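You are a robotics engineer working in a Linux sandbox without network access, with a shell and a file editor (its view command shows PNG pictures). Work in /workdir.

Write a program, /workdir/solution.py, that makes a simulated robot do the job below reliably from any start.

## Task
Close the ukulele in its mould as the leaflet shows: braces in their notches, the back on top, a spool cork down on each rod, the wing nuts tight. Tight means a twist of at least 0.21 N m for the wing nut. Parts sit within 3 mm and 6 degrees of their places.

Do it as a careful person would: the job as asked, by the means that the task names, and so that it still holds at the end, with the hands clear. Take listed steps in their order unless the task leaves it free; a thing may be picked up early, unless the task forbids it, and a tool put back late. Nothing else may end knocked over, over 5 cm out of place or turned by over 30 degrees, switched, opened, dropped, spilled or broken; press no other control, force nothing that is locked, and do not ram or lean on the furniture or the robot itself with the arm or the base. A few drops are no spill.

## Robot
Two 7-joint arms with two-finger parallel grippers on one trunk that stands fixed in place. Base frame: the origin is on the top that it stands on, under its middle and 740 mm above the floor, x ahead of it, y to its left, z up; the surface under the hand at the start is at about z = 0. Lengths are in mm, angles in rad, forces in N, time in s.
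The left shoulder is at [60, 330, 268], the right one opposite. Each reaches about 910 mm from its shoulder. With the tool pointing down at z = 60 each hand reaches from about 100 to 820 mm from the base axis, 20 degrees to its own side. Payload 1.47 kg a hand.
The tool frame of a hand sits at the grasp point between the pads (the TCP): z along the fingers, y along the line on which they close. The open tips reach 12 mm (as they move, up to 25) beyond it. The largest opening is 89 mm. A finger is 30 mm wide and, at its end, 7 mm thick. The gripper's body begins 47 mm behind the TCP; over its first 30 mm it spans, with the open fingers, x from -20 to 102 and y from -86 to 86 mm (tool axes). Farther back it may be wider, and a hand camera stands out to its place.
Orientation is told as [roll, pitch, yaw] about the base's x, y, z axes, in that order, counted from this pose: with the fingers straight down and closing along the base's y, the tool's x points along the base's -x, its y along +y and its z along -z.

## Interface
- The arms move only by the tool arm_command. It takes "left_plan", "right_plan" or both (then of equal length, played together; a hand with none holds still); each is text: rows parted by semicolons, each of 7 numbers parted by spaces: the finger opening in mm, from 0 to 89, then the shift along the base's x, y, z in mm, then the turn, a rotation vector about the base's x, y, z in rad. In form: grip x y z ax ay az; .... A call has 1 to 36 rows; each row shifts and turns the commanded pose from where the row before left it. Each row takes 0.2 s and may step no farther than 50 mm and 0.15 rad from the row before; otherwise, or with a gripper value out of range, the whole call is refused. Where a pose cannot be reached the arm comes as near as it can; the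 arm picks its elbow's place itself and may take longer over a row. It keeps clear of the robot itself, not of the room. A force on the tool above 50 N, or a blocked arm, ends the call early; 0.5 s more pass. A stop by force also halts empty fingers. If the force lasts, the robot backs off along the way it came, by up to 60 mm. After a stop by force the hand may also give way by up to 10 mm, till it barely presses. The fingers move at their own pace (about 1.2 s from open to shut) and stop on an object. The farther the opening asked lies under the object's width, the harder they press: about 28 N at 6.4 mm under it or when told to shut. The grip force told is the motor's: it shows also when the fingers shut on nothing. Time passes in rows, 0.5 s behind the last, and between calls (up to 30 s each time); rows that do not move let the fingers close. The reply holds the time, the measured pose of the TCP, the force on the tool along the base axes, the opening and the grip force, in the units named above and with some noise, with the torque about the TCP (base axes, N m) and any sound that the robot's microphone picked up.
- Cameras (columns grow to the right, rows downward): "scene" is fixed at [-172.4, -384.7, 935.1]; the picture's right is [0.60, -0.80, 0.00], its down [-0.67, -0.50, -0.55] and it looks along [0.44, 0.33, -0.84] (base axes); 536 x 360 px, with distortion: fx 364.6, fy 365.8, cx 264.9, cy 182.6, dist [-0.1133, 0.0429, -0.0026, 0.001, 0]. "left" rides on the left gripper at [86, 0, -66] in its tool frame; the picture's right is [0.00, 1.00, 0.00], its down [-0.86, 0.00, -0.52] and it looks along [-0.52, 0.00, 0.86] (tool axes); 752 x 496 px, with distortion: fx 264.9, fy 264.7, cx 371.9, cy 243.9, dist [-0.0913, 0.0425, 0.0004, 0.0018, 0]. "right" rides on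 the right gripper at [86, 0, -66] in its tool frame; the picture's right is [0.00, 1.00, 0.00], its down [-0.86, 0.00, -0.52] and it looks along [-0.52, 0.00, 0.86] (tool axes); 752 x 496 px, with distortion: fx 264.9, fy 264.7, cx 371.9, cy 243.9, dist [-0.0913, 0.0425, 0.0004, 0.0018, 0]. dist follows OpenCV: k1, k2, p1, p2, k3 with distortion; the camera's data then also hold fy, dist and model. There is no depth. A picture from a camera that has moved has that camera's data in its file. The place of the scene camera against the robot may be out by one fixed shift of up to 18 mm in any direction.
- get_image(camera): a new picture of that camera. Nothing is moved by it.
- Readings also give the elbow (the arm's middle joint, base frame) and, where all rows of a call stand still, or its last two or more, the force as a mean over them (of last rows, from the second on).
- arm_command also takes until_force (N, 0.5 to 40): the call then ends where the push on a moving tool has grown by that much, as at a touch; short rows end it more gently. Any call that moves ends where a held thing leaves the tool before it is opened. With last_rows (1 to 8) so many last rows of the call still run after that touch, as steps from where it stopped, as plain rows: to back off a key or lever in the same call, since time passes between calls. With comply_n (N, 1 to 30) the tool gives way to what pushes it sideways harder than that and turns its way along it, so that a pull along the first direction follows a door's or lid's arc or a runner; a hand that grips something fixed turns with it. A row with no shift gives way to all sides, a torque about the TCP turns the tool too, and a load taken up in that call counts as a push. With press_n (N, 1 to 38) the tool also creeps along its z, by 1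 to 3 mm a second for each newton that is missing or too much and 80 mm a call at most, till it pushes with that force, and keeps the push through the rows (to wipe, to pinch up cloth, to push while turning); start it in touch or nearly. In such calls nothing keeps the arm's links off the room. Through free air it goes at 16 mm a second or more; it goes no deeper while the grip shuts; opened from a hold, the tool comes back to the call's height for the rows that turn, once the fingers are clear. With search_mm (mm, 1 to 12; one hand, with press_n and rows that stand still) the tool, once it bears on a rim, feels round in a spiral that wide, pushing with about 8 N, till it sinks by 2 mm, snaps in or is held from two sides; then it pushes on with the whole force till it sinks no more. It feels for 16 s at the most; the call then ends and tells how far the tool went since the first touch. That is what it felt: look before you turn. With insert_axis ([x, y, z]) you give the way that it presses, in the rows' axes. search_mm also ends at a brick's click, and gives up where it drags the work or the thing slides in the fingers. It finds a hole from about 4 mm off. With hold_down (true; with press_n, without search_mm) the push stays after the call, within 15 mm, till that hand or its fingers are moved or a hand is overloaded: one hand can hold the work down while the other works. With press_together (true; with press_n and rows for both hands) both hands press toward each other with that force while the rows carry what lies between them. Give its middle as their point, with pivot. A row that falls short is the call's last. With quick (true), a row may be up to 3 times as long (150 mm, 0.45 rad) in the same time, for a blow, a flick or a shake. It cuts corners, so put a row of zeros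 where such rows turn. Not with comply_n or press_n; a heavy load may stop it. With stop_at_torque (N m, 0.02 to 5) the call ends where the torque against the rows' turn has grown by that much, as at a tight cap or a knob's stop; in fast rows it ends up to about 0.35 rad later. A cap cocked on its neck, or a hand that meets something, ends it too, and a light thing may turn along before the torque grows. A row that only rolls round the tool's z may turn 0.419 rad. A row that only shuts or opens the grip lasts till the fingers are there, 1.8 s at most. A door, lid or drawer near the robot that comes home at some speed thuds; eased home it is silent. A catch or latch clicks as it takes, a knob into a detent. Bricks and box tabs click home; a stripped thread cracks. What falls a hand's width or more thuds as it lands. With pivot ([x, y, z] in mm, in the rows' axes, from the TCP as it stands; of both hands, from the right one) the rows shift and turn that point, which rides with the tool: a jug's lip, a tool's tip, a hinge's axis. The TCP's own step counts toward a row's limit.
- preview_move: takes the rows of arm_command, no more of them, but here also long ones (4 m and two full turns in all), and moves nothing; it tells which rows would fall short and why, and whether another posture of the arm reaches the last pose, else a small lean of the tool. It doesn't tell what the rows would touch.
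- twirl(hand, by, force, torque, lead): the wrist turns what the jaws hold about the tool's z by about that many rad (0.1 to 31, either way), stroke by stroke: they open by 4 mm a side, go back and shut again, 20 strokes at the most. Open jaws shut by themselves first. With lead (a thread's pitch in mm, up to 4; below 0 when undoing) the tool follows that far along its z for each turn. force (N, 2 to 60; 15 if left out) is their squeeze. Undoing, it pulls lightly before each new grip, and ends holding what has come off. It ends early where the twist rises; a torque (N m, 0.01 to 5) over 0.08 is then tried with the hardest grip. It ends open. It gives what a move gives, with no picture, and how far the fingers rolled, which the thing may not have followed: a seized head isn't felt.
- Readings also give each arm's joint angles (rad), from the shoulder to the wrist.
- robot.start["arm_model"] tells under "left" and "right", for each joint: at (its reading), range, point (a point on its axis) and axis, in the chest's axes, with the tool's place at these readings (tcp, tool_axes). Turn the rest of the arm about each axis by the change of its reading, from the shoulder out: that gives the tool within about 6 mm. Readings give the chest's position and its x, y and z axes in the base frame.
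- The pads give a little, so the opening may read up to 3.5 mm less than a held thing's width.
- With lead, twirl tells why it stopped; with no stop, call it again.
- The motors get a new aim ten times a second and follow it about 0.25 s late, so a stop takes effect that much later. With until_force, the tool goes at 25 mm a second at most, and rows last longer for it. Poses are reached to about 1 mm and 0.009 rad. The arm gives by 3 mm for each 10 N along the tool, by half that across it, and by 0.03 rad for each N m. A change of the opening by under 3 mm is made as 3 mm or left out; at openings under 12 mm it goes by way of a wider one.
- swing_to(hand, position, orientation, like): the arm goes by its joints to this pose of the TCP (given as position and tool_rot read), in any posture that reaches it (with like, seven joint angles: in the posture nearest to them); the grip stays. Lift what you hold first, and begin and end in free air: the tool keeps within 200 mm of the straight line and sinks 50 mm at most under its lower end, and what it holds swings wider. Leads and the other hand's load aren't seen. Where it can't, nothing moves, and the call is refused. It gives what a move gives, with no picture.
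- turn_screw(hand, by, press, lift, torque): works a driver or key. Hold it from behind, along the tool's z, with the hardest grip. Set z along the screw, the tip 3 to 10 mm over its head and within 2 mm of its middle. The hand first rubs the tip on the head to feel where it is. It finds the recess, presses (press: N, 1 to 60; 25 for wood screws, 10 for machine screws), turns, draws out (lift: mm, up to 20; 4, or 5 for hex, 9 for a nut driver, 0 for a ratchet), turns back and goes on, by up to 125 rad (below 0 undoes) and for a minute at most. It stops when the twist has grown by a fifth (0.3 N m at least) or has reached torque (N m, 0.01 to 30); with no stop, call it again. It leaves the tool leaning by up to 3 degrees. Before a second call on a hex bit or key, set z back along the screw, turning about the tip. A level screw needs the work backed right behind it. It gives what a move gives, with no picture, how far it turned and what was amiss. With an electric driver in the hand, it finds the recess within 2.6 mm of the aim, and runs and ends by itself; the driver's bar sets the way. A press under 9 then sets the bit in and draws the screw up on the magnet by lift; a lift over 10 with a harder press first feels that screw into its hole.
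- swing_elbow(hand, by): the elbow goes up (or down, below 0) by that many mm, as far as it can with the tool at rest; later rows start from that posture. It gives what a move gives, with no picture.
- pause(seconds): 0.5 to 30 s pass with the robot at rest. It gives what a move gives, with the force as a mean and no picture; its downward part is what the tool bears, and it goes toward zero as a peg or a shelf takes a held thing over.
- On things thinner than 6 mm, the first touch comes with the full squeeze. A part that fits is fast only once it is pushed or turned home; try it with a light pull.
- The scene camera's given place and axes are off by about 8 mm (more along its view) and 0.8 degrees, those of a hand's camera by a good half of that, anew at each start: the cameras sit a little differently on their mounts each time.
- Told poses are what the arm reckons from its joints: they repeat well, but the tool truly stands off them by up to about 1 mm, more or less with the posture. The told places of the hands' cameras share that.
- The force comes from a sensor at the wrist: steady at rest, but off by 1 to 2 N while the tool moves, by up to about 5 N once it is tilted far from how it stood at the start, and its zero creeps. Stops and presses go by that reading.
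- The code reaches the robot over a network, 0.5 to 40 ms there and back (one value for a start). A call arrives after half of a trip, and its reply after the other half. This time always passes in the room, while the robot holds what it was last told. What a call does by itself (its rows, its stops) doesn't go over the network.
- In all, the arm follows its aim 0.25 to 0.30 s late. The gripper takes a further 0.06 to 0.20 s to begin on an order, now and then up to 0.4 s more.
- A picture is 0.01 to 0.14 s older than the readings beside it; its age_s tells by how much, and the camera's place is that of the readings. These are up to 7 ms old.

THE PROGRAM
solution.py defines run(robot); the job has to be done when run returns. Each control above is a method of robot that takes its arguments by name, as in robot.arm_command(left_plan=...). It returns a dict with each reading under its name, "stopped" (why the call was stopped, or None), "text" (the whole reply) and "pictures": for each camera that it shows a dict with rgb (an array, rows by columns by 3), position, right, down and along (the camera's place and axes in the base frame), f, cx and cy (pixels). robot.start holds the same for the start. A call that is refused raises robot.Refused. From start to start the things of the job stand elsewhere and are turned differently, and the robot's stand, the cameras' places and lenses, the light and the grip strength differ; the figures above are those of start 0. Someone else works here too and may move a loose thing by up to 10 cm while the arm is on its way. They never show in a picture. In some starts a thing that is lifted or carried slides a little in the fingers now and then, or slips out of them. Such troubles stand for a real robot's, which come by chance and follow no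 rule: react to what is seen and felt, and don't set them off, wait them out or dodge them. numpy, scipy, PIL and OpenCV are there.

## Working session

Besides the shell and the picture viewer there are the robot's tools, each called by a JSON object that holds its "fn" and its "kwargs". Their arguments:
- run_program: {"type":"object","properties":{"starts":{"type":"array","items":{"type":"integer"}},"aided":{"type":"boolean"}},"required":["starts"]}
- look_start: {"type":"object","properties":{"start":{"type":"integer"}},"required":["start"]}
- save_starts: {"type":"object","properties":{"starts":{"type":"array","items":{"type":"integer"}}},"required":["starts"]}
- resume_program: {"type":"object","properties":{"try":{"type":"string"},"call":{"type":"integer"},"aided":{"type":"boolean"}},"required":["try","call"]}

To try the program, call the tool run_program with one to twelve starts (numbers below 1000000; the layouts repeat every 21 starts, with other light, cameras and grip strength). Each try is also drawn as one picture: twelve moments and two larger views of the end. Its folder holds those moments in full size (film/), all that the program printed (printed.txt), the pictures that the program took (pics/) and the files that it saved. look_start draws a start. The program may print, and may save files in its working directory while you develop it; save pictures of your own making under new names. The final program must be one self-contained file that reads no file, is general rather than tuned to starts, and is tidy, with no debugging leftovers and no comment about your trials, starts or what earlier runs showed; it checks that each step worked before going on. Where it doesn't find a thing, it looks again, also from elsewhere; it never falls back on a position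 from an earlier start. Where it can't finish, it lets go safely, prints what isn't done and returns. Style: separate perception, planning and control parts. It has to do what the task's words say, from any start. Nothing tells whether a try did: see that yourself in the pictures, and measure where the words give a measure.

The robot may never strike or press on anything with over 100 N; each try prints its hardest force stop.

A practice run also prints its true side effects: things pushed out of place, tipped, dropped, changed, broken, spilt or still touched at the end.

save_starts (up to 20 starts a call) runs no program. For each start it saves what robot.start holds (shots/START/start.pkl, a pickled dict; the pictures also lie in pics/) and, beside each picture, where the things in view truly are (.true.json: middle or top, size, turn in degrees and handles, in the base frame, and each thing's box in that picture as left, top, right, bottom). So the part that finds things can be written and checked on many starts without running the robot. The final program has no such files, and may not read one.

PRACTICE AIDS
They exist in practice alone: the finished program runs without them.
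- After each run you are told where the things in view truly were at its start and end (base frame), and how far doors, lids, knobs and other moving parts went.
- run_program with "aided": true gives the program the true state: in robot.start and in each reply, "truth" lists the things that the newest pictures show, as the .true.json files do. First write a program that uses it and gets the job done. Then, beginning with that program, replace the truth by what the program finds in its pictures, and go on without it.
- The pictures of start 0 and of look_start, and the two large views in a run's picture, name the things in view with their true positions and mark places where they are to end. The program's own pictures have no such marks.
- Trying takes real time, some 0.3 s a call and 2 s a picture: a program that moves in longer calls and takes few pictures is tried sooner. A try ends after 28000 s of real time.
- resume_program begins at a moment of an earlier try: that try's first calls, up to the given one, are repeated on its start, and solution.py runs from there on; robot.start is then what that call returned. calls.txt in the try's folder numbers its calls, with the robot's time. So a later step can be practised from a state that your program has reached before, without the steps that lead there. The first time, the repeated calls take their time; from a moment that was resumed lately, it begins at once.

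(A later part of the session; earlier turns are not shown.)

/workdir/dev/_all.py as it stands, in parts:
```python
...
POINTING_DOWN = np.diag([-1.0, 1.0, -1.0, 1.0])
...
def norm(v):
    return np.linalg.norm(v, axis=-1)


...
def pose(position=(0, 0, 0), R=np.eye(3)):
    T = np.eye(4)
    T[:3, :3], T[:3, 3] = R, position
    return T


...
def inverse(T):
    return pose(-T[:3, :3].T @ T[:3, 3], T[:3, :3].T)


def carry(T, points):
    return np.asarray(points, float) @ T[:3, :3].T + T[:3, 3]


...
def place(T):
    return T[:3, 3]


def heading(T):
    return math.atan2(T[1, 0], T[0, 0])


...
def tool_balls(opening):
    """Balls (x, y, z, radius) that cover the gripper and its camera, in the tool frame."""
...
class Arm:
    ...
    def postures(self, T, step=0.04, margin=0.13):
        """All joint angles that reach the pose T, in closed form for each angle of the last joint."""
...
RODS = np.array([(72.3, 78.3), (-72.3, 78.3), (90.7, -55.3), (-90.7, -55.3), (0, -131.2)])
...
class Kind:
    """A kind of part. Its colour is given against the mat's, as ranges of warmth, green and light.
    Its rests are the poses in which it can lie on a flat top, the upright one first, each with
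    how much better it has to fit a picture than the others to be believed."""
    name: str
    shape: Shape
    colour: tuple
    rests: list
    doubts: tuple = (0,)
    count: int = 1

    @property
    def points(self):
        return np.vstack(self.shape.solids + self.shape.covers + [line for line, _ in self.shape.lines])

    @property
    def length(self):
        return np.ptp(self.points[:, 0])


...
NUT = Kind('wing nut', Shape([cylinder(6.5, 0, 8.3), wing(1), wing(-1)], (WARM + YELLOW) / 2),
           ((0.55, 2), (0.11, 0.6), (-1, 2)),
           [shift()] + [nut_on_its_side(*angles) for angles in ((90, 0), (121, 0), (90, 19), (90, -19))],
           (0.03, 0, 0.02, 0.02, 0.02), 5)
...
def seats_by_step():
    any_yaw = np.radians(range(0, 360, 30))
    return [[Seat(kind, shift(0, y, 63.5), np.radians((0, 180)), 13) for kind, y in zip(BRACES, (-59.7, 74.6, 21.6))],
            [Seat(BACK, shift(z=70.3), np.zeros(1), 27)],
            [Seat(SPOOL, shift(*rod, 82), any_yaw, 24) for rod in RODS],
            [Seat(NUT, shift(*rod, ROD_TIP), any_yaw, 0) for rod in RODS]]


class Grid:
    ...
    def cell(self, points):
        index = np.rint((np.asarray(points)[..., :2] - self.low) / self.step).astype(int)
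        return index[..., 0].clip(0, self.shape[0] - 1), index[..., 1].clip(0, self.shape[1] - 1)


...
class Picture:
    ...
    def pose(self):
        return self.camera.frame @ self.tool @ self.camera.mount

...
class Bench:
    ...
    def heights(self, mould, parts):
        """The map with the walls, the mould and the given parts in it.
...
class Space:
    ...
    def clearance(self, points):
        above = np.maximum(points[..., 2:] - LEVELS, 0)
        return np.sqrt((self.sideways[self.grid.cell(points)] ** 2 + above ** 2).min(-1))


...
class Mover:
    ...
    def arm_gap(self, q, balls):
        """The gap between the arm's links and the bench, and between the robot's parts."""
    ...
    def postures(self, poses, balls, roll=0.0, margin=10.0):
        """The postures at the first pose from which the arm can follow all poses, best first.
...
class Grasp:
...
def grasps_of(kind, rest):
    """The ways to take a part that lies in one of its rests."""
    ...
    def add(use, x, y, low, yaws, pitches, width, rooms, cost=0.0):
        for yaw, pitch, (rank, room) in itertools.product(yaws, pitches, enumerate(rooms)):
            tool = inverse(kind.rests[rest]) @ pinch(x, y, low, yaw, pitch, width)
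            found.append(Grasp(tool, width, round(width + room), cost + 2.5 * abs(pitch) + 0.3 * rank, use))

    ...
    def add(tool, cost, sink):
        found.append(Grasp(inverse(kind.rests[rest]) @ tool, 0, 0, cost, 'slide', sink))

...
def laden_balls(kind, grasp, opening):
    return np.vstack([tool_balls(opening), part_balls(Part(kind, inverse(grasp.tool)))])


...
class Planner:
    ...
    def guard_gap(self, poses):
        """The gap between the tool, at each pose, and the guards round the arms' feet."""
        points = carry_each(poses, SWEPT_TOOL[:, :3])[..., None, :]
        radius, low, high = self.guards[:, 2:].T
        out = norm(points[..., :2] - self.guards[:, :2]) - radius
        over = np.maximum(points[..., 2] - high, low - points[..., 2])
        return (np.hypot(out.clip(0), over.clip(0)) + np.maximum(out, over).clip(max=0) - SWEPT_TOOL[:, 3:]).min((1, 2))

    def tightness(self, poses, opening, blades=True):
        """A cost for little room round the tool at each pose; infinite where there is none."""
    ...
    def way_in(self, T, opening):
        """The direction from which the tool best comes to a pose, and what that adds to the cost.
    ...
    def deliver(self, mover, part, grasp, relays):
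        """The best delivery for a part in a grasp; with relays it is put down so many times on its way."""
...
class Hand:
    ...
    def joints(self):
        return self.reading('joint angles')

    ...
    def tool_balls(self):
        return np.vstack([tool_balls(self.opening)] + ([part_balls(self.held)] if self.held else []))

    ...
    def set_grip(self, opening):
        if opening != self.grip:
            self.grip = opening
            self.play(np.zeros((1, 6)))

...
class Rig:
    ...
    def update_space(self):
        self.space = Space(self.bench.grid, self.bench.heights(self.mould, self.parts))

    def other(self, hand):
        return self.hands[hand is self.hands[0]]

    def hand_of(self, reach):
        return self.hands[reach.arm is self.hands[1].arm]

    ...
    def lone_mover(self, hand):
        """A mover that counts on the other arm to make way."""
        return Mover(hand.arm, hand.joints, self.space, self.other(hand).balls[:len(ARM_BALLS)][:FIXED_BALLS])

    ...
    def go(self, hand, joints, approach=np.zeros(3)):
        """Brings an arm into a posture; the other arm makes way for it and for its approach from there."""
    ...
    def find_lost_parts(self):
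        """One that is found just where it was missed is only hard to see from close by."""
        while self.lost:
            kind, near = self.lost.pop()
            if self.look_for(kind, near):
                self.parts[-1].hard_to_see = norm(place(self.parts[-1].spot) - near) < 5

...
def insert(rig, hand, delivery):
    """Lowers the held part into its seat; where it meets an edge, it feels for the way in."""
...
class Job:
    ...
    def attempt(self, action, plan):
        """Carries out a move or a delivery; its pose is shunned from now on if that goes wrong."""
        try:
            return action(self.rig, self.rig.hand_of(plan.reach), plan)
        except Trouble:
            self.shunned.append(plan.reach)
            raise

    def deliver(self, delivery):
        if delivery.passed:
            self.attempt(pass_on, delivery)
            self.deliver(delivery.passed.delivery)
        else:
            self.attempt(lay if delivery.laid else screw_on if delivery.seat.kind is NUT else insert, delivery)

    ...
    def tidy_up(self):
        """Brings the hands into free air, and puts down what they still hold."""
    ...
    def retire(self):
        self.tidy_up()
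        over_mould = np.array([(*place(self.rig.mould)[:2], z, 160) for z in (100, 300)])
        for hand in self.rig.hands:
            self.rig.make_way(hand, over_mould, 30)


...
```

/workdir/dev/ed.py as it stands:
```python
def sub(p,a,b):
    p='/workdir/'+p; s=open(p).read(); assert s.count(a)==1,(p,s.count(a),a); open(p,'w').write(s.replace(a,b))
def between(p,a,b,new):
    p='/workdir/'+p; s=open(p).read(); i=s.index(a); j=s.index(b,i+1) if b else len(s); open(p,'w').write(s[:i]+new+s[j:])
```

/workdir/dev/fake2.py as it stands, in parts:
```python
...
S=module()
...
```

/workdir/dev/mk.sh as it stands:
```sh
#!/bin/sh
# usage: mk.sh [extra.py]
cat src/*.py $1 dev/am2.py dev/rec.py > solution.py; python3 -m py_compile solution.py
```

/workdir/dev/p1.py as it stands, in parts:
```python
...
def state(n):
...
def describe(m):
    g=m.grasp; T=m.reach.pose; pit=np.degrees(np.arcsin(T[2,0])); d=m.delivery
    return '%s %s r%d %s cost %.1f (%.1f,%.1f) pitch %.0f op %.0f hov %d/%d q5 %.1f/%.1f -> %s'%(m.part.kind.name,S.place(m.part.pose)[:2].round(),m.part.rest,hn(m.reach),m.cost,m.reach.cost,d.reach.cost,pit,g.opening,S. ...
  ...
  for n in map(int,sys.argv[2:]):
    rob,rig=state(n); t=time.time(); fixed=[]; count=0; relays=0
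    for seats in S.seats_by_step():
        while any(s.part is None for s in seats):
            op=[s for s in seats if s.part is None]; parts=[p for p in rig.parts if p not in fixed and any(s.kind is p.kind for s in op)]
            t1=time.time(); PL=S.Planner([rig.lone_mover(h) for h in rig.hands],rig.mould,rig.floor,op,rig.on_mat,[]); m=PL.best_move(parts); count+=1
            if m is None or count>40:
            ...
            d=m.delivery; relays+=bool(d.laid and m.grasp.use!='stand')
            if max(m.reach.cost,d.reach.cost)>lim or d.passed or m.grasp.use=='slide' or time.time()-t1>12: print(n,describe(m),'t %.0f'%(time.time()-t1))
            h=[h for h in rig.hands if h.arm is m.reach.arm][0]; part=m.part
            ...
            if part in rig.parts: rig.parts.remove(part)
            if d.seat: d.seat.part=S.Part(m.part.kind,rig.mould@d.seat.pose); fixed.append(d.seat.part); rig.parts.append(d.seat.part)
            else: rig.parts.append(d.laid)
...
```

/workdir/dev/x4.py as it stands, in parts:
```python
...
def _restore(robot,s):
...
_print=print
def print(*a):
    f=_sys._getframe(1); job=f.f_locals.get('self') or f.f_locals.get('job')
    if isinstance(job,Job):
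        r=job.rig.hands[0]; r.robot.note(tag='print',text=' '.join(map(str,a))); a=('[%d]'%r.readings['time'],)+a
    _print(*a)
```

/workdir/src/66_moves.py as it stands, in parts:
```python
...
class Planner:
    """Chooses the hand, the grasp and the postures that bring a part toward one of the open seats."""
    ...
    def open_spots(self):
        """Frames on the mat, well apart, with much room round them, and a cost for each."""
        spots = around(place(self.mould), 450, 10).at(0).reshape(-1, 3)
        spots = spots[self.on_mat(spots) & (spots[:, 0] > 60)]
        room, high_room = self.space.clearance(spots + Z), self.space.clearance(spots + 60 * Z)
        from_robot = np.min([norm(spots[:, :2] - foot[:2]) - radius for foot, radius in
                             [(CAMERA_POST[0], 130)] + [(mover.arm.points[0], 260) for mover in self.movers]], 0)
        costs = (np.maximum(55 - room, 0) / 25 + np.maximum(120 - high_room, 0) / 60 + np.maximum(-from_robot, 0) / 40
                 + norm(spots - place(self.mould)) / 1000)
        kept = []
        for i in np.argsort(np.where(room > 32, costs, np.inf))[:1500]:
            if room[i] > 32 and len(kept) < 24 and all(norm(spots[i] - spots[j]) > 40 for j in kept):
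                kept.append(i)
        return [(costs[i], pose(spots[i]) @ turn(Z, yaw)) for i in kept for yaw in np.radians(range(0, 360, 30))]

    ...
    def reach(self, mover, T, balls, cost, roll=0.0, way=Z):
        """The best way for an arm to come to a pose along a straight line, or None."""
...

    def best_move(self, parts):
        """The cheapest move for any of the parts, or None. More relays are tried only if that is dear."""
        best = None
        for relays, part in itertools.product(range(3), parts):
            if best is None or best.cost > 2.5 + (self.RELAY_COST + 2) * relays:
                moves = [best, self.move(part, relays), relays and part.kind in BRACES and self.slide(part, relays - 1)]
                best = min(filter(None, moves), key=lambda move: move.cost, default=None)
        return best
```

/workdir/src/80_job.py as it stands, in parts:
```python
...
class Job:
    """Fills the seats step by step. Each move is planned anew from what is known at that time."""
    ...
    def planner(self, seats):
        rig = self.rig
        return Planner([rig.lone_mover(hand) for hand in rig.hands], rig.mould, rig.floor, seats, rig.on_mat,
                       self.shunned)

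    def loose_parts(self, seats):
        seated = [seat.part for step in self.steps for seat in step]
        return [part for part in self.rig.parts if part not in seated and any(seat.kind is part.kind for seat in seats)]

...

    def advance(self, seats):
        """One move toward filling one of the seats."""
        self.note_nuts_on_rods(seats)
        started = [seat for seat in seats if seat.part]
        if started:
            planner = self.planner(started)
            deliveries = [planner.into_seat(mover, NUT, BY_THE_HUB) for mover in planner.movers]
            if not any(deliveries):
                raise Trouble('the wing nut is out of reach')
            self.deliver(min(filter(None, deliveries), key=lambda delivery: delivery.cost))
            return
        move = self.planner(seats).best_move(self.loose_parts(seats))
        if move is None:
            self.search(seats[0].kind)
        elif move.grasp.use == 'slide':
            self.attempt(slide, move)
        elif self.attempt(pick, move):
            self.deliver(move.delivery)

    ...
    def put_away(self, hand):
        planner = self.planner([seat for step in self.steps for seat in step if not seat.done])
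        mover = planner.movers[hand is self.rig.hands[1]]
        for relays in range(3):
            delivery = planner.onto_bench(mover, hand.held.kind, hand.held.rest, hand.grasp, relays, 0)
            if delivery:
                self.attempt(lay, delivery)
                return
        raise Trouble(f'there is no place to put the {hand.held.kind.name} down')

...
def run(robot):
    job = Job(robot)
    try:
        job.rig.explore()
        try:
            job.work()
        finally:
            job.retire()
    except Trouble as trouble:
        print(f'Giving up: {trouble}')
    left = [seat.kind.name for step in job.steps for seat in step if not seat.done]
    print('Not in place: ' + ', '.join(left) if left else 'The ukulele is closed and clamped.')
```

```bash
cd /workdir && cat > /tmp/e5.py <<'E'
import sys; sys.path.insert(0,'dev')
from ed import *
sub('src/66_moves.py','''    def best_move(self, parts):
        """The cheapest move for any of the parts, or None. More relays are tried only if that is dear."""
        best = None
        for relays, part in itertools.product(range(3), parts):''','''    def best_move(self, parts, least_relays=0):
        """The cheapest move for any of the parts, or None. More relays are tried only if that is dear."""
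        best = None
        for relays, part in itertools.product(range(least_relays, 3), parts):''')
sub('src/80_job.py','''    def loose_parts(self, seats):''','''    @property
    def open_seats(self):
        return [seat for step in self.steps for seat in step if not seat.done]

    def loose_parts(self, seats):''')
sub('src/80_job.py',"self.planner([seat for step in self.steps for seat in step if not seat.done])","self.planner(self.open_seats)")
sub('src/80_job.py',"[seat.kind.name for step in job.steps for seat in step if not seat.done]","[seat.kind.name for seat in job.open_seats]")
sub('src/80_job.py','''    def advance(self, seats):''','''    def next_move(self, seats):
        """Nuts that lie close to the rods are put aside first, since the spools would hem them in."""
        rods = np.array([place(self.rig.mould @ seat.pose) for seat in self.steps[-1]])
        close = [part for part in self.loose_parts(self.steps[-1]) if norm((rods - place(part.pose))[:, :2]).min() < 90]
        move = self.planner(self.open_seats).best_move(close, 1) if close and seats[0].kind is not NUT else None
        return move if move and move.reach.cost < 9 else self.planner(seats).best_move(self.loose_parts(seats))

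    def advance(self, seats):''')
sub('src/80_job.py',"        move = self.planner(seats).best_move(self.loose_parts(seats))\n","        move = self.next_move(seats)\n")
sub('src/66_moves.py',"""        room, high_room = self.space.clearance(spots + Z), self.space.clearance(spots + 60 * Z)
""","""        spots = spots[norm(carry(inverse(self.mould), spots)[:, None, :2] - RODS).min(1) > 105]
        room, high_room = self.space.clearance(spots + Z), self.space.clearance(spots + 60 * Z)
""")
sub('dev/p1.py',"rob,rig=state(n); t=time.time(); fixed=[]; count=0; relays=0\n    for seats in S.seats_by_step():","rob,rig=state(n); t=time.time(); fixed=[]; count=0; relays=0; job=S.Job.__new__(S.Job); job.rig=rig; job.steps=S.seats_by_step(); job.shunned=[]\n    for seats in job.steps:")
sub('dev/p1.py',"PL=S.Planner([rig.lone_mover(h) for h in rig.hands],rig.mould,rig.floor,op,rig.on_mat,[]); m=PL.best_move(parts);","m=job.next_move(op); early=m and m.part not in parts;")
sub('dev/p1.py',"or d.passed or m.grasp.use=='slide' or time.time()-t1>12: print(n,describe(m)","or early or m.grasp.use=='slide' or time.time()-t1>12: print(n,'EARLY'*bool(early),describe(m)")
sub('dev/p1.py',"fixed.append(d.seat.part);","fixed.append(d.seat.part); d.seat.done=True;")
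E
python3 /tmp/e5.py; export OMP_NUM_THREADS=1 OPENBLAS_NUM_THREADS=1; (python3 dev/p1.py 6.5 22 23 24 25 26 27 28 29 30 31 > /tmp/a.txt 2>&1 & python3 dev/p1.py 6.5 32 33 34 35 36 37 38 39 40 41 42; wait; cat /tmp/a.txt) | grep -v "moves\|PASS" | sed 's/wing nut/n/; s/q5.*->//; s/cost //' | cut -c1-110
```

```text
32 EARLY n [ 351. -180.] r1 L 9.9 (3.9,4.8) pitch -0 op 47 hov 90/90  up [558. 339.] t 1
33 EARLY n [224. 358.] r1 R 16.6 (4.0,2.6) pitch 9 op 42 hov 90/90  RELAY [141.  17.] t 1
35 EARLY n [405. 294.] r1 L 5.6 (0.4,3.5) pitch -0 op 47 hov 90/90  up [ 67. 760.] t 1
35 EARLY n [491. 488.] r1 L 16.4 (2.5,2.3) pitch -0 op 47 hov 90/90  RELAY [423. 286.] t 2
35 EARLY n [281. 324.] r1 R 17.3 (2.6,2.5) pitch -0 op 42 hov 90/90  RELAY [123.  56.] t 2
35  n [130. 379.] r1 L 22.1 (9.1,4.6) pitch 46 op 46 hov 23130/90  RELAY [ 84. 720.] t 1
36  n [ 618. -260.] r1 R 21.7 (9.4,1.5) pitch -17 op 42 hov 300/90  RELAY [ 396. -259.] t 1
37 EARLY n [487.  51.] r1 R 15.8 (2.1,1.6) pitch 0 op 47 hov 90/90  RELAY [ 301. -138.] t 1
39 EARLY n [472. -84.] r1 R 16.7 (2.4,2.2) pitch -0 op 47 hov 90/90  RELAY [ 425. -235.] t 1
39  long brace [237.  61.] r0 R 12.5 (0.9,0.9) pitch 0 op 0 hov 90/90  SLIDE sink0 [-86.5   7.   27.3] [236. 2
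40  middle brace [169. 108.] r1 R 19.3 (0.5,0.5) pitch 0 op 0 hov 90/90  SLIDE sink0 [68.5 22.7 -7. ] [167.  4
41 EARLY n [474.   3.] r1 R 15.0 (2.7,1.9) pitch -0 op 47 hov 130/90  RELAY [ 311. -186.] t 1
22 EARLY n [ 436. -134.] r1 L 14.8 (2.0,1.3) pitch -0 op 38 hov 90/90  RELAY [102. -69.] t 1
22  long brace [240.  25.] r0 R 11.1 (0.8,0.8) pitch 0 op 0 hov 90/90  SLIDE sink0 [-86.5  13.   27.3] [241. 2
23 EARLY n [477. -40.] r1 R 19.5 (3.0,2.9) pitch 0 op 46 hov 130/90  RELAY [101.  24.] t 2
23 NO MOVE [] 0
26 EARLY n [480. 262.] r1 L 17.5 (4.7,1.5) pitch -0 op 40 hov 130/90  RELAY [ 90. -76.] t 1
26  n [88. 94.] r1 R 12.3 (7.0,3.1) pitch 26 op 42 hov 90/90  up [436.  90.] t 1
27 EARLY n [494. 112.] r1 L 18.9 (6.0,2.2) pitch -0 op 35 hov 90/90  RELAY [100. -80.] t 2
27  n [ 177. -328.] r1 L 21.6 (9.7,1.4) pitch -17 op 45 hov 90/90  RELAY [400. 310.] t 1
28 EARLY n [492.  52.] r1 L 15.9 (3.2,1.8) pitch 17 op 31 hov 90/90  RELAY [134.  67.] t 1
29  spool [ 177. -310.] r0 L 7.9 (7.2,0.7) pitch -17 op 55 hov 90/90  seat t 1
29  n [ 650. -211.] r1 R 11.2 (6.7,1.9) pitch 40 op 42 hov 300/90  up [ 548. -280.] t 1
29  n [ 390. -263.] r1 R 11.5 (7.0,1.3) pitch 54 op 42 hov 130/90  up [ 548. -280.] t 1
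31 EARLY n [331. -37.] r1 L 15.6 (3.0,2.3) pitch 0 op 42 hov 130/90  RELAY [132. -84.] t 1
```

```bash
cd /workdir && cat > dev/p8.py <<'E'
"""p8.py N x y: why grasps fail"""
import sys; sys.path.insert(0,'dev')
from p1 import *
rob,rig=state(int(sys.argv[1])); xy=np.array([float(v) for v in sys.argv[2:4]])
p=min(rig.parts,key=lambda p:S.norm(S.place(p.pose)[:2]-xy))
if p.kind is S.NUT: rig.parts=[q for q in rig.parts if q is p or q.kind is S.BRACE_REST]
rig.update_space(); PL=S.Planner([rig.lone_mover(h) for h in rig.hands],rig.mould,rig.floor,[],rig.on_mat,[]); O=[]
for g in S.grasps_of(p.kind,p.rest):
    T=p.pose@g.tool; O.append((g.cost+PL.tightness(T[None],g.opening)[0],g,T))
O.sort(key=lambda o:o[0]); seen=set()
for c,g,T in O:
    key=(round(S.heading(T@S.POINTING_DOWN)*2),round(np.arcsin(T[2,0]),1))
    if not np.isfinite(c) or key in seen or len(seen)>int(sys.argv[4]): continue
    seen.add(key); d,way=PL.way_in(T,g.opening); s=''
    for m in PL.movers:
        Q=m.arm.postures(T); r=np.isfinite(d) and PL.reach(m,T,S.laden_balls(p.kind,g,g.opening),0,way=way)
        s+=' | n%d gap %s %s'%(len(Q),len(Q) and round(m.arm_gap(Q,S.tool_balls(g.opening)).max()),r and round(r.cost,1))
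    print('%.1f %s yaw %.2f pitch %.2f guard %.0f detour %.1f slant %.1f'%(c,g.use,S.heading(T@S.POINTING_DOWN),np.arcsin(T[2,0]),PL.guard_gap(T[None])[0],d,np.arccos(way[2])),s)
E
export OMP_NUM_THREADS=1 OPENBLAS_NUM_THREADS=1; python3 dev/p8.py 27 177 -328 13
```

```text
6.4 carry yaw -2.75 pitch -0.30 guard 11 detour 0.0 slant 0.0  | n0 gap 0 None | n57 gap 12 3.3
7.7 carry yaw -2.58 pitch -0.15 guard 6 detour 0.2 slant 0.0  | n0 gap 0 None | n58 gap 6 None
9.3 carry yaw -2.58 pitch -0.30 guard 1 detour 0.4 slant 0.4  | n0 gap 0 None | n66 gap 6 None
```

```bash
cd /workdir && export OMP_NUM_THREADS=1 OPENBLAS_NUM_THREADS=1; python3 - <<'E'
import sys; sys.path.insert(0,'dev')
from p1 import *
rob,rig=state(27); H=rig.bench.heights(rig.mould,[q for q in rig.parts if q.kind in(S.BRACE_REST,S.NUT)]); g=rig.bench.grid
print(S.place(rig.mould).round())
for x in range(340,80,-20): print(x,' '.join('%4d'%H[g.cell(np.array((x,y)))] for y in range(-220,-460,-15)))
E
```

```text
[357.  40.   0.]
340    0    0    0    0    0    0    0   98  114  132  114   98   73   28    0    0
320    0    0    0    0    0    0    0   84   98   84   73   84   62   38    0    0
300    0    0    0    0    0    0    0   50   73   73   62   50   38   28    0    0
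280    0    0    0    0    0    0    0   50   73   84   73   50   38   28    0    0
260    0    0    0    0    0    0    0  114  114   84   98   84   38   28    0    0
240    0    0    0   13    7    0    0   62  114   73   62   73   73   38    0    0
220    0    0    0    0    0    0    0   28   38   38   38   28   38   38    0    0
200    0    0    0    0    0    0    0    0    0    0    0    0    0    0    0    0
180    0    0    0    0    0    0    0    0    0    0    0    0    0    0    0    0
160    0    0    0    0    0    0    0    0    7    0    0    0    0    0    0    0
140    0    0    0    0    0    0    0    0    0    0    0    0    0    0    0    0
120    0    0    0    0    0    0    0    0    0    0    0    0    0    0    0    0
100    0    0    0    0    0    0    0    0    0    0    0    0    0    0    0    0
```

```bash
cd /workdir && export OMP_NUM_THREADS=1 OPENBLAS_NUM_THREADS=1; cat dev/mkres.py; python3 dev/lg.py 024_start48 | head -12; python3 dev/lg.py 024_start56 | head -8
```

```text
"""mkres.py RUN K [extra.py]: build a dev solution that resumes from snapshot K of a run"""
import sys,pickle,os
L=pickle.load(open(f'runs/{sys.argv[1]}/log.pkl','rb')); s=[l[1]['snap'] for l in L if l[0]=='note' and l[1].get('tag')=='snap'][int(sys.argv[2])]
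open('dev/_res.py','w').write('_SNAP=%r\ndef run(robot):\n    job=_restore(robot,_pk.loads(_SNAP))\n    try: job.work(); job.retire()\n    except Trouble as t: print("Giving up",t)\n'%pickle.dumps(s))
os.system('sh dev/mk.sh "dev/x4.py dev/_res.py %s"'%' '.join(sys.argv[3:])); print('resume try runs/%s call %d'%(sys.argv[1],s['call']))
116 snap0 spool0 [  83 -207] l c2.1 seat
163 snap1 spool0 [  83 -207] r c2.8 seat
186 snap2 spool0 [ 156 -231] l c1.2 seat
206 snap3 short brace0 [194 328] r c10.4 carry
239 snap4 wing nut1 [ 177 -327] l c23.2 carry
251 snap5 wing nut1 [ 177 -327] l c24.9 carry
255 snap6 wing nut1 [ 177 -327] l c26.7 carry
259 snap7 wing nut1 [ 177 -327] l c28.5 carry
263 snap8 wing nut1 [ 177 -327] l c30.3 carry
266 snap9 wing nut1 [ 177 -327] l c32.1 carry
270 snap10 wing nut1 [ 177 -327] l c33.9 carry
274 snap11 wing nut1 [ 177 -327] l c35.7 carry
118 snap0 spool0 [104 443] l c3.6 seat
168 snap1 spool0 [ 64 221] l c3.8 seat
192 snap2 wing nut1 [132 379] l c19.6 stand
198 snap3 wing nut1 [132 379] l c21.4 stand
202 snap4 wing nut1 [132 379] l c23.2 stand
207 snap5 wing nut1 [132 379] l c25.0 carry
213 snap6 wing nut1 [132 379] l c25.3 stand
218 snap7 wing nut1 [132 379] l c27.1 carry
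```

```bash
cd /workdir && export OMP_NUM_THREADS=1 OPENBLAS_NUM_THREADS=1; python3 dev/lg.py 024_start48 240 256 | cut -c1-150; cat > dev/x9.py <<'E'
# previews at the hover pose of the next move, then the move itself
def run(robot):
    job=_restore(robot,_pk.loads(_SNAP)); rig=job.rig; seats=job.open_seats
    part=min(job.loose_parts(seats),key=lambda p:min(norm(place(p.pose)[:2]-f) for f in ((60,330),(60,-330))))
    for k in range(4):
        try:
            job.tidy_up(); rig.find_lost_parts()
            if part not in rig.parts or min(norm(place(part.pose)[:2]-f) for f in ((60,330),(60,-330)))>150: break
            PL=job.planner(seats); m=PL.best_move([part]); h=rig.hand_of(m.reach)
            _print(h.name,place(m.reach.pose).round(),'yaw %.2f pitch %.2f'%(heading(m.reach.pose@POINTING_DOWN),np.arcsin(m.reach.pose[2,0])),m.reach.approach.round(),'c%.1f'%m.cost,rig.other(h).joints.round(2))
            h.set_grip(m.grasp.opening); rig.go(h,m.reach.joints,m.reach.approach)
            for off in ((0,0,0),(8,0,0),(0,8,0),(0,-8,0)):
                plan='; '.join(' '.join('%.3f'%v for v in (h.grip,*r,0,0,0)) for r in (np.array(off)+(0,0,.1),-m.reach.approach))
                _print('  ',off,robot._r.preview_move(**{h.name+'_plan':plan})['text'][:150])
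            if job.attempt(pick,m): _print('  held',h.opening); job.deliver(m.delivery)
        except Trouble as e: _print('!!',e)
    job.retire()
E
python3 dev/mkres.py 024_start48 4 dev/x9.py
```

```text
241.6 l arm 1 g45 d[0. 0. 0.] a0.00  -> [388.5 140.1 398. ] y2.62 o44.6 F[-0.4  0.   0.2] Tz-0.01 
245.0 r swi  -> [ 389.6 -139.9  398.4] y-2.62 o24.1 F[-0.2 -0.1  0.1] Tz-0.01 
247.6 l swi  -> [251.6   1.1 288.7] y2.80 o44.6 F[-0.1  0.2  0.4] Tz0.00 
248.6 l swi  -> [ 186.2 -132.7  359.2] y2.17 o44.6 F[-0.3  0.1  0.7] Tz-0.01 
250.6 l swi  -> [ 170.2 -323.4  118.2] y-2.73 o44.6 F[ 0.1 -0.1 -0.1] Tz-0.01 
   look come_down 124
251.4 l arm 2 g45 d[  0.    0.  -47.8] a0.00  -> [ 169.3 -323.9  110.7] y-2.73 o44.6 F[-0.2  0.1 -0.1] Tz0.01 
251 snap5 wing nut1 [ 177 -327] l c24.9 carry
254.2 l swi  -> [ 169.1 -323.6  119.3] y-2.73 o44.6 F[-0.1  0.2  0. ] Tz0.00 
   look come_down 127
255.0 l arm 2 g45 d[  0.    0.  -47.8] a0.00  -> [ 169.3 -324.   110.8] y-2.73 o44.6 F[-0.3  0.   0.2] Tz0.00 
255 snap6 wing nut1 [ 177 -327] l c26.7 carry
resume try runs/024_start48 call 118
```

{"fn": "resume_program", "kwargs": {"try": "runs/024_start48", "call": 118, "aided": true}}

```text
start 48: the program ran to its end; ended at 272 s after 38 calls; force stops 0; side effects: none; picture: runs/025_start48/film.png
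truly, at the start (base frame, mm): middle brace middle [260.0, -182.0, 7.0], turned 154.0 degrees; short brace middle [194.0, 328.0, 7.0], turned 11.0 degrees; long brace middle [196.0, 55.0, 11.0], turned -38.0 degrees; ukulele back middle [375.0, 310.0, 13.0], turned -179.0 degrees; clamp spool middle [408.0, -244.0, 9.0], turned -60.0 degrees; clamp spool middle [417.0, -166.0, 9.0], turned 73.0 degrees; clamp spool middle [556.0, -313.0, 9.0], turned -19.0 degrees; wing nut middle [548.0, -236.0, 7.0], turned 80.0 degrees; wing nut middle [169.0, -326.0, 7.0], turned -98.0 degrees; wing nut middle [491.0, 122.0, 7.0], turned -154.0 degrees; wing nut middle [242.0, -270.0, 7.0], turned 45.0 degrees; wing nut middle [199.0, -198.0, 7.0], turned -86.0 degrees; ukulele leaflet middle [617.0, 40.0, 133.0], turned -90.0 degrees; rectifier valve middle [418.0, -339.0, 57.0], turned -90.0 degrees; power valve middle [333.0, -339.0, 49.0], turned -90.0 degrees; power valve middle [248.0, -339.0, 49.0], turned -90.0 degrees
truly, at the end (base frame, mm): middle brace middle [260.0, -182.0, 7.0], turned 154.0 degrees; short brace middle [318.0, -229.0, 7.0], turned -150.0 degrees; long brace middle [196.0, 55.0, 11.0], turned -38.0 degrees; ukulele back middle [375.0, 310.0, 13.0], turned -179.0 degrees; clamp spool middle [83.0, 22.0, 9.0], turned 89.0 degrees; clamp spool middle [108.0, -70.0, 9.0], turned -147.0 degrees; clamp spool middle [408.0, -244.0, 9.0], turned -60.0 degrees; clamp spool middle [417.0, -166.0, 9.0], turned 73.0 degrees; clamp spool middle [556.0, -313.0, 9.0], turned -19.0 degrees; wing nut middle [548.0, -236.0, 7.0], turned 80.0 degrees; wing nut middle [169.0, -326.0, 7.0], turned -98.0 degrees; wing nut middle [491.0, 122.0, 7.0], turned -154.0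 degrees; wing nut middle [242.0, -270.0, 7.0], turned 45.0 degrees; wing nut middle [199.0, -198.0, 7.0], turned -86.0 degrees; rectifier valve middle [418.0, -339.0, 57.0], turned -90.0 degrees; small valve middle [418.0, -393.0, 43.0], turned -90.0 degrees
left [ 169. -324.   29.] yaw -2.73 pitch -0.30 [ 0.  0. 90.] c23.0 [ 0.68 -0.39  0.18  2.78 -0.53  1.01  2.24]
   (0, 0, 0) left hand would fall short: row 2 (row 2: the arm would meet the robot's body; short by 80.0 mm and 0.0 rad; another posture of the arm reaches the la
   (8, 0, 0) every row is in reach
   (0, 8, 0) every row is in reach
   (0, -8, 0) left hand would fall short: row 2 (row 2: the arm would meet the robot's body; short by 82.0 mm and 0.0 rad; another posture of the arm reaches the la
!! the left hand fell short: None
left [ 169. -324.   29.] yaw -2.73 pitch -0.30 [ 0.  0. 90.] c25.7 [ 0.52 -0.3   0.    1.86  0.    1.58  0.  ]
   (0, 0, 0) left hand would fall short: row 2 (row 2: the arm would meet the robot's body; short by 80.0 mm and 0.0 rad; another posture of the arm reaches the la
   (8, 0, 0) every row is in reach
   (0, 8, 0) every row is in reach
   (0, -8, 0) left hand would fall short: row 2 (row 2: the arm would meet the robot's body; short by 82.0 mm and 0.0 rad; another posture of the arm reaches the la
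!! the left hand fell short: None
left [ 169. -324.   29.] yaw -2.73 pitch -0.30 [ 0.  0. 90.] c28.5 [ 0.52 -0.3   0.    1.86  0.    1.58  0.  ]
   (0, 0, 0) left hand would fall short: row 2 (row 2: the arm would meet the robot's body; short by 80.0 mm and 0.0 rad; another posture of the arm reaches the la
   (8, 0, 0) every row is in reach
   (0, 8, 0) every row is in reach
   (0, -8, 0) left hand would fall short: row 2 (row 2: the arm would meet the robot's body; short by 82.0 mm and 0.0 rad; another posture of the arm reaches the la
!! the left hand fell short: None
left [ 169. -324.   29.] yaw -2.73 pitch -0.30 [ 0.  0. 90.] c31.3 [ 0.52 -0.3   0.    1.86  0.    1.58  0.  ]
   (0, 0, 0) left hand would fall short: row 2 (row 2: the arm would meet the robot's body; short by 80.0 mm and 0.0 rad; another posture of the arm reaches the la
   (8, 0, 0) every row is in reach
   (0, 8, 0) every row is in reach
   (0, -8, 0) left hand would fall short: row 2 (row 2: the arm would meet the robot's body; short by 82.0 mm and 0.0 rad; another posture of the arm reaches the la
!! the left hand fell short: None
real s 87 cpu 11
```

```bash
cd /workdir && wc -l src/*.py && ls dev
```

```text
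   132 src/10_head.py
   130 src/20_robot.py
   154 src/30_things.py
    17 src/35_grid.py
   202 src/40_picture.py
   226 src/50_find.py
    57 src/52_check.py
   111 src/55_bench.py
   137 src/60_space.py
    45 src/62_views.py
   143 src/64_grasps.py
   302 src/66_moves.py
   150 src/70_hand.py
   263 src/75_rig.py
   293 src/77_handling.py
   138 src/80_job.py
  2500 total
_all.py
_res.py
am.py
am2.py
bz.py
c1.py
c2.py
c3.py
c4.py
c5.py
cal0.pkl
cl.py
d1.py
d2.py
dry.py
e1.py
e2.py
e3.py
e4.py
e5.py
e6.py
ed.py
f1.py
f2.py
f3.py
fake.py
fake2.py
fs.py
fs2.py
fs3.py
g1.py
gr.py
gs.py
h1.py
hm.py
if1.py
is1.py
is2.py
is3.py
kin.py
lg.py
lib0.py
lib1.py
load.py
m1.py
m2.py
mk.sh
mkres.py
mont.py
mv.py
n1.py
o2.py
o3.py
o4.py
ortho.py
p1.py
p1n.py
p2.py
p3.py
p4.py
p5.py
p6.py
p7.py
p8.py
pb.py
pf.py
pf2.py
pf3.py
pf4.py
rd.py
rec.py
rs.py
sa1.py
see.py
sfm.py
sl.py
slips.py
sph.py
sph2.py
sv.py
sw.py
t1.py
tr.py
tru.py
x1.py
x2.py
x3.py
x4.py
x5.py
x6.py
x7.py
x8.py
x9.py
y1.py
```

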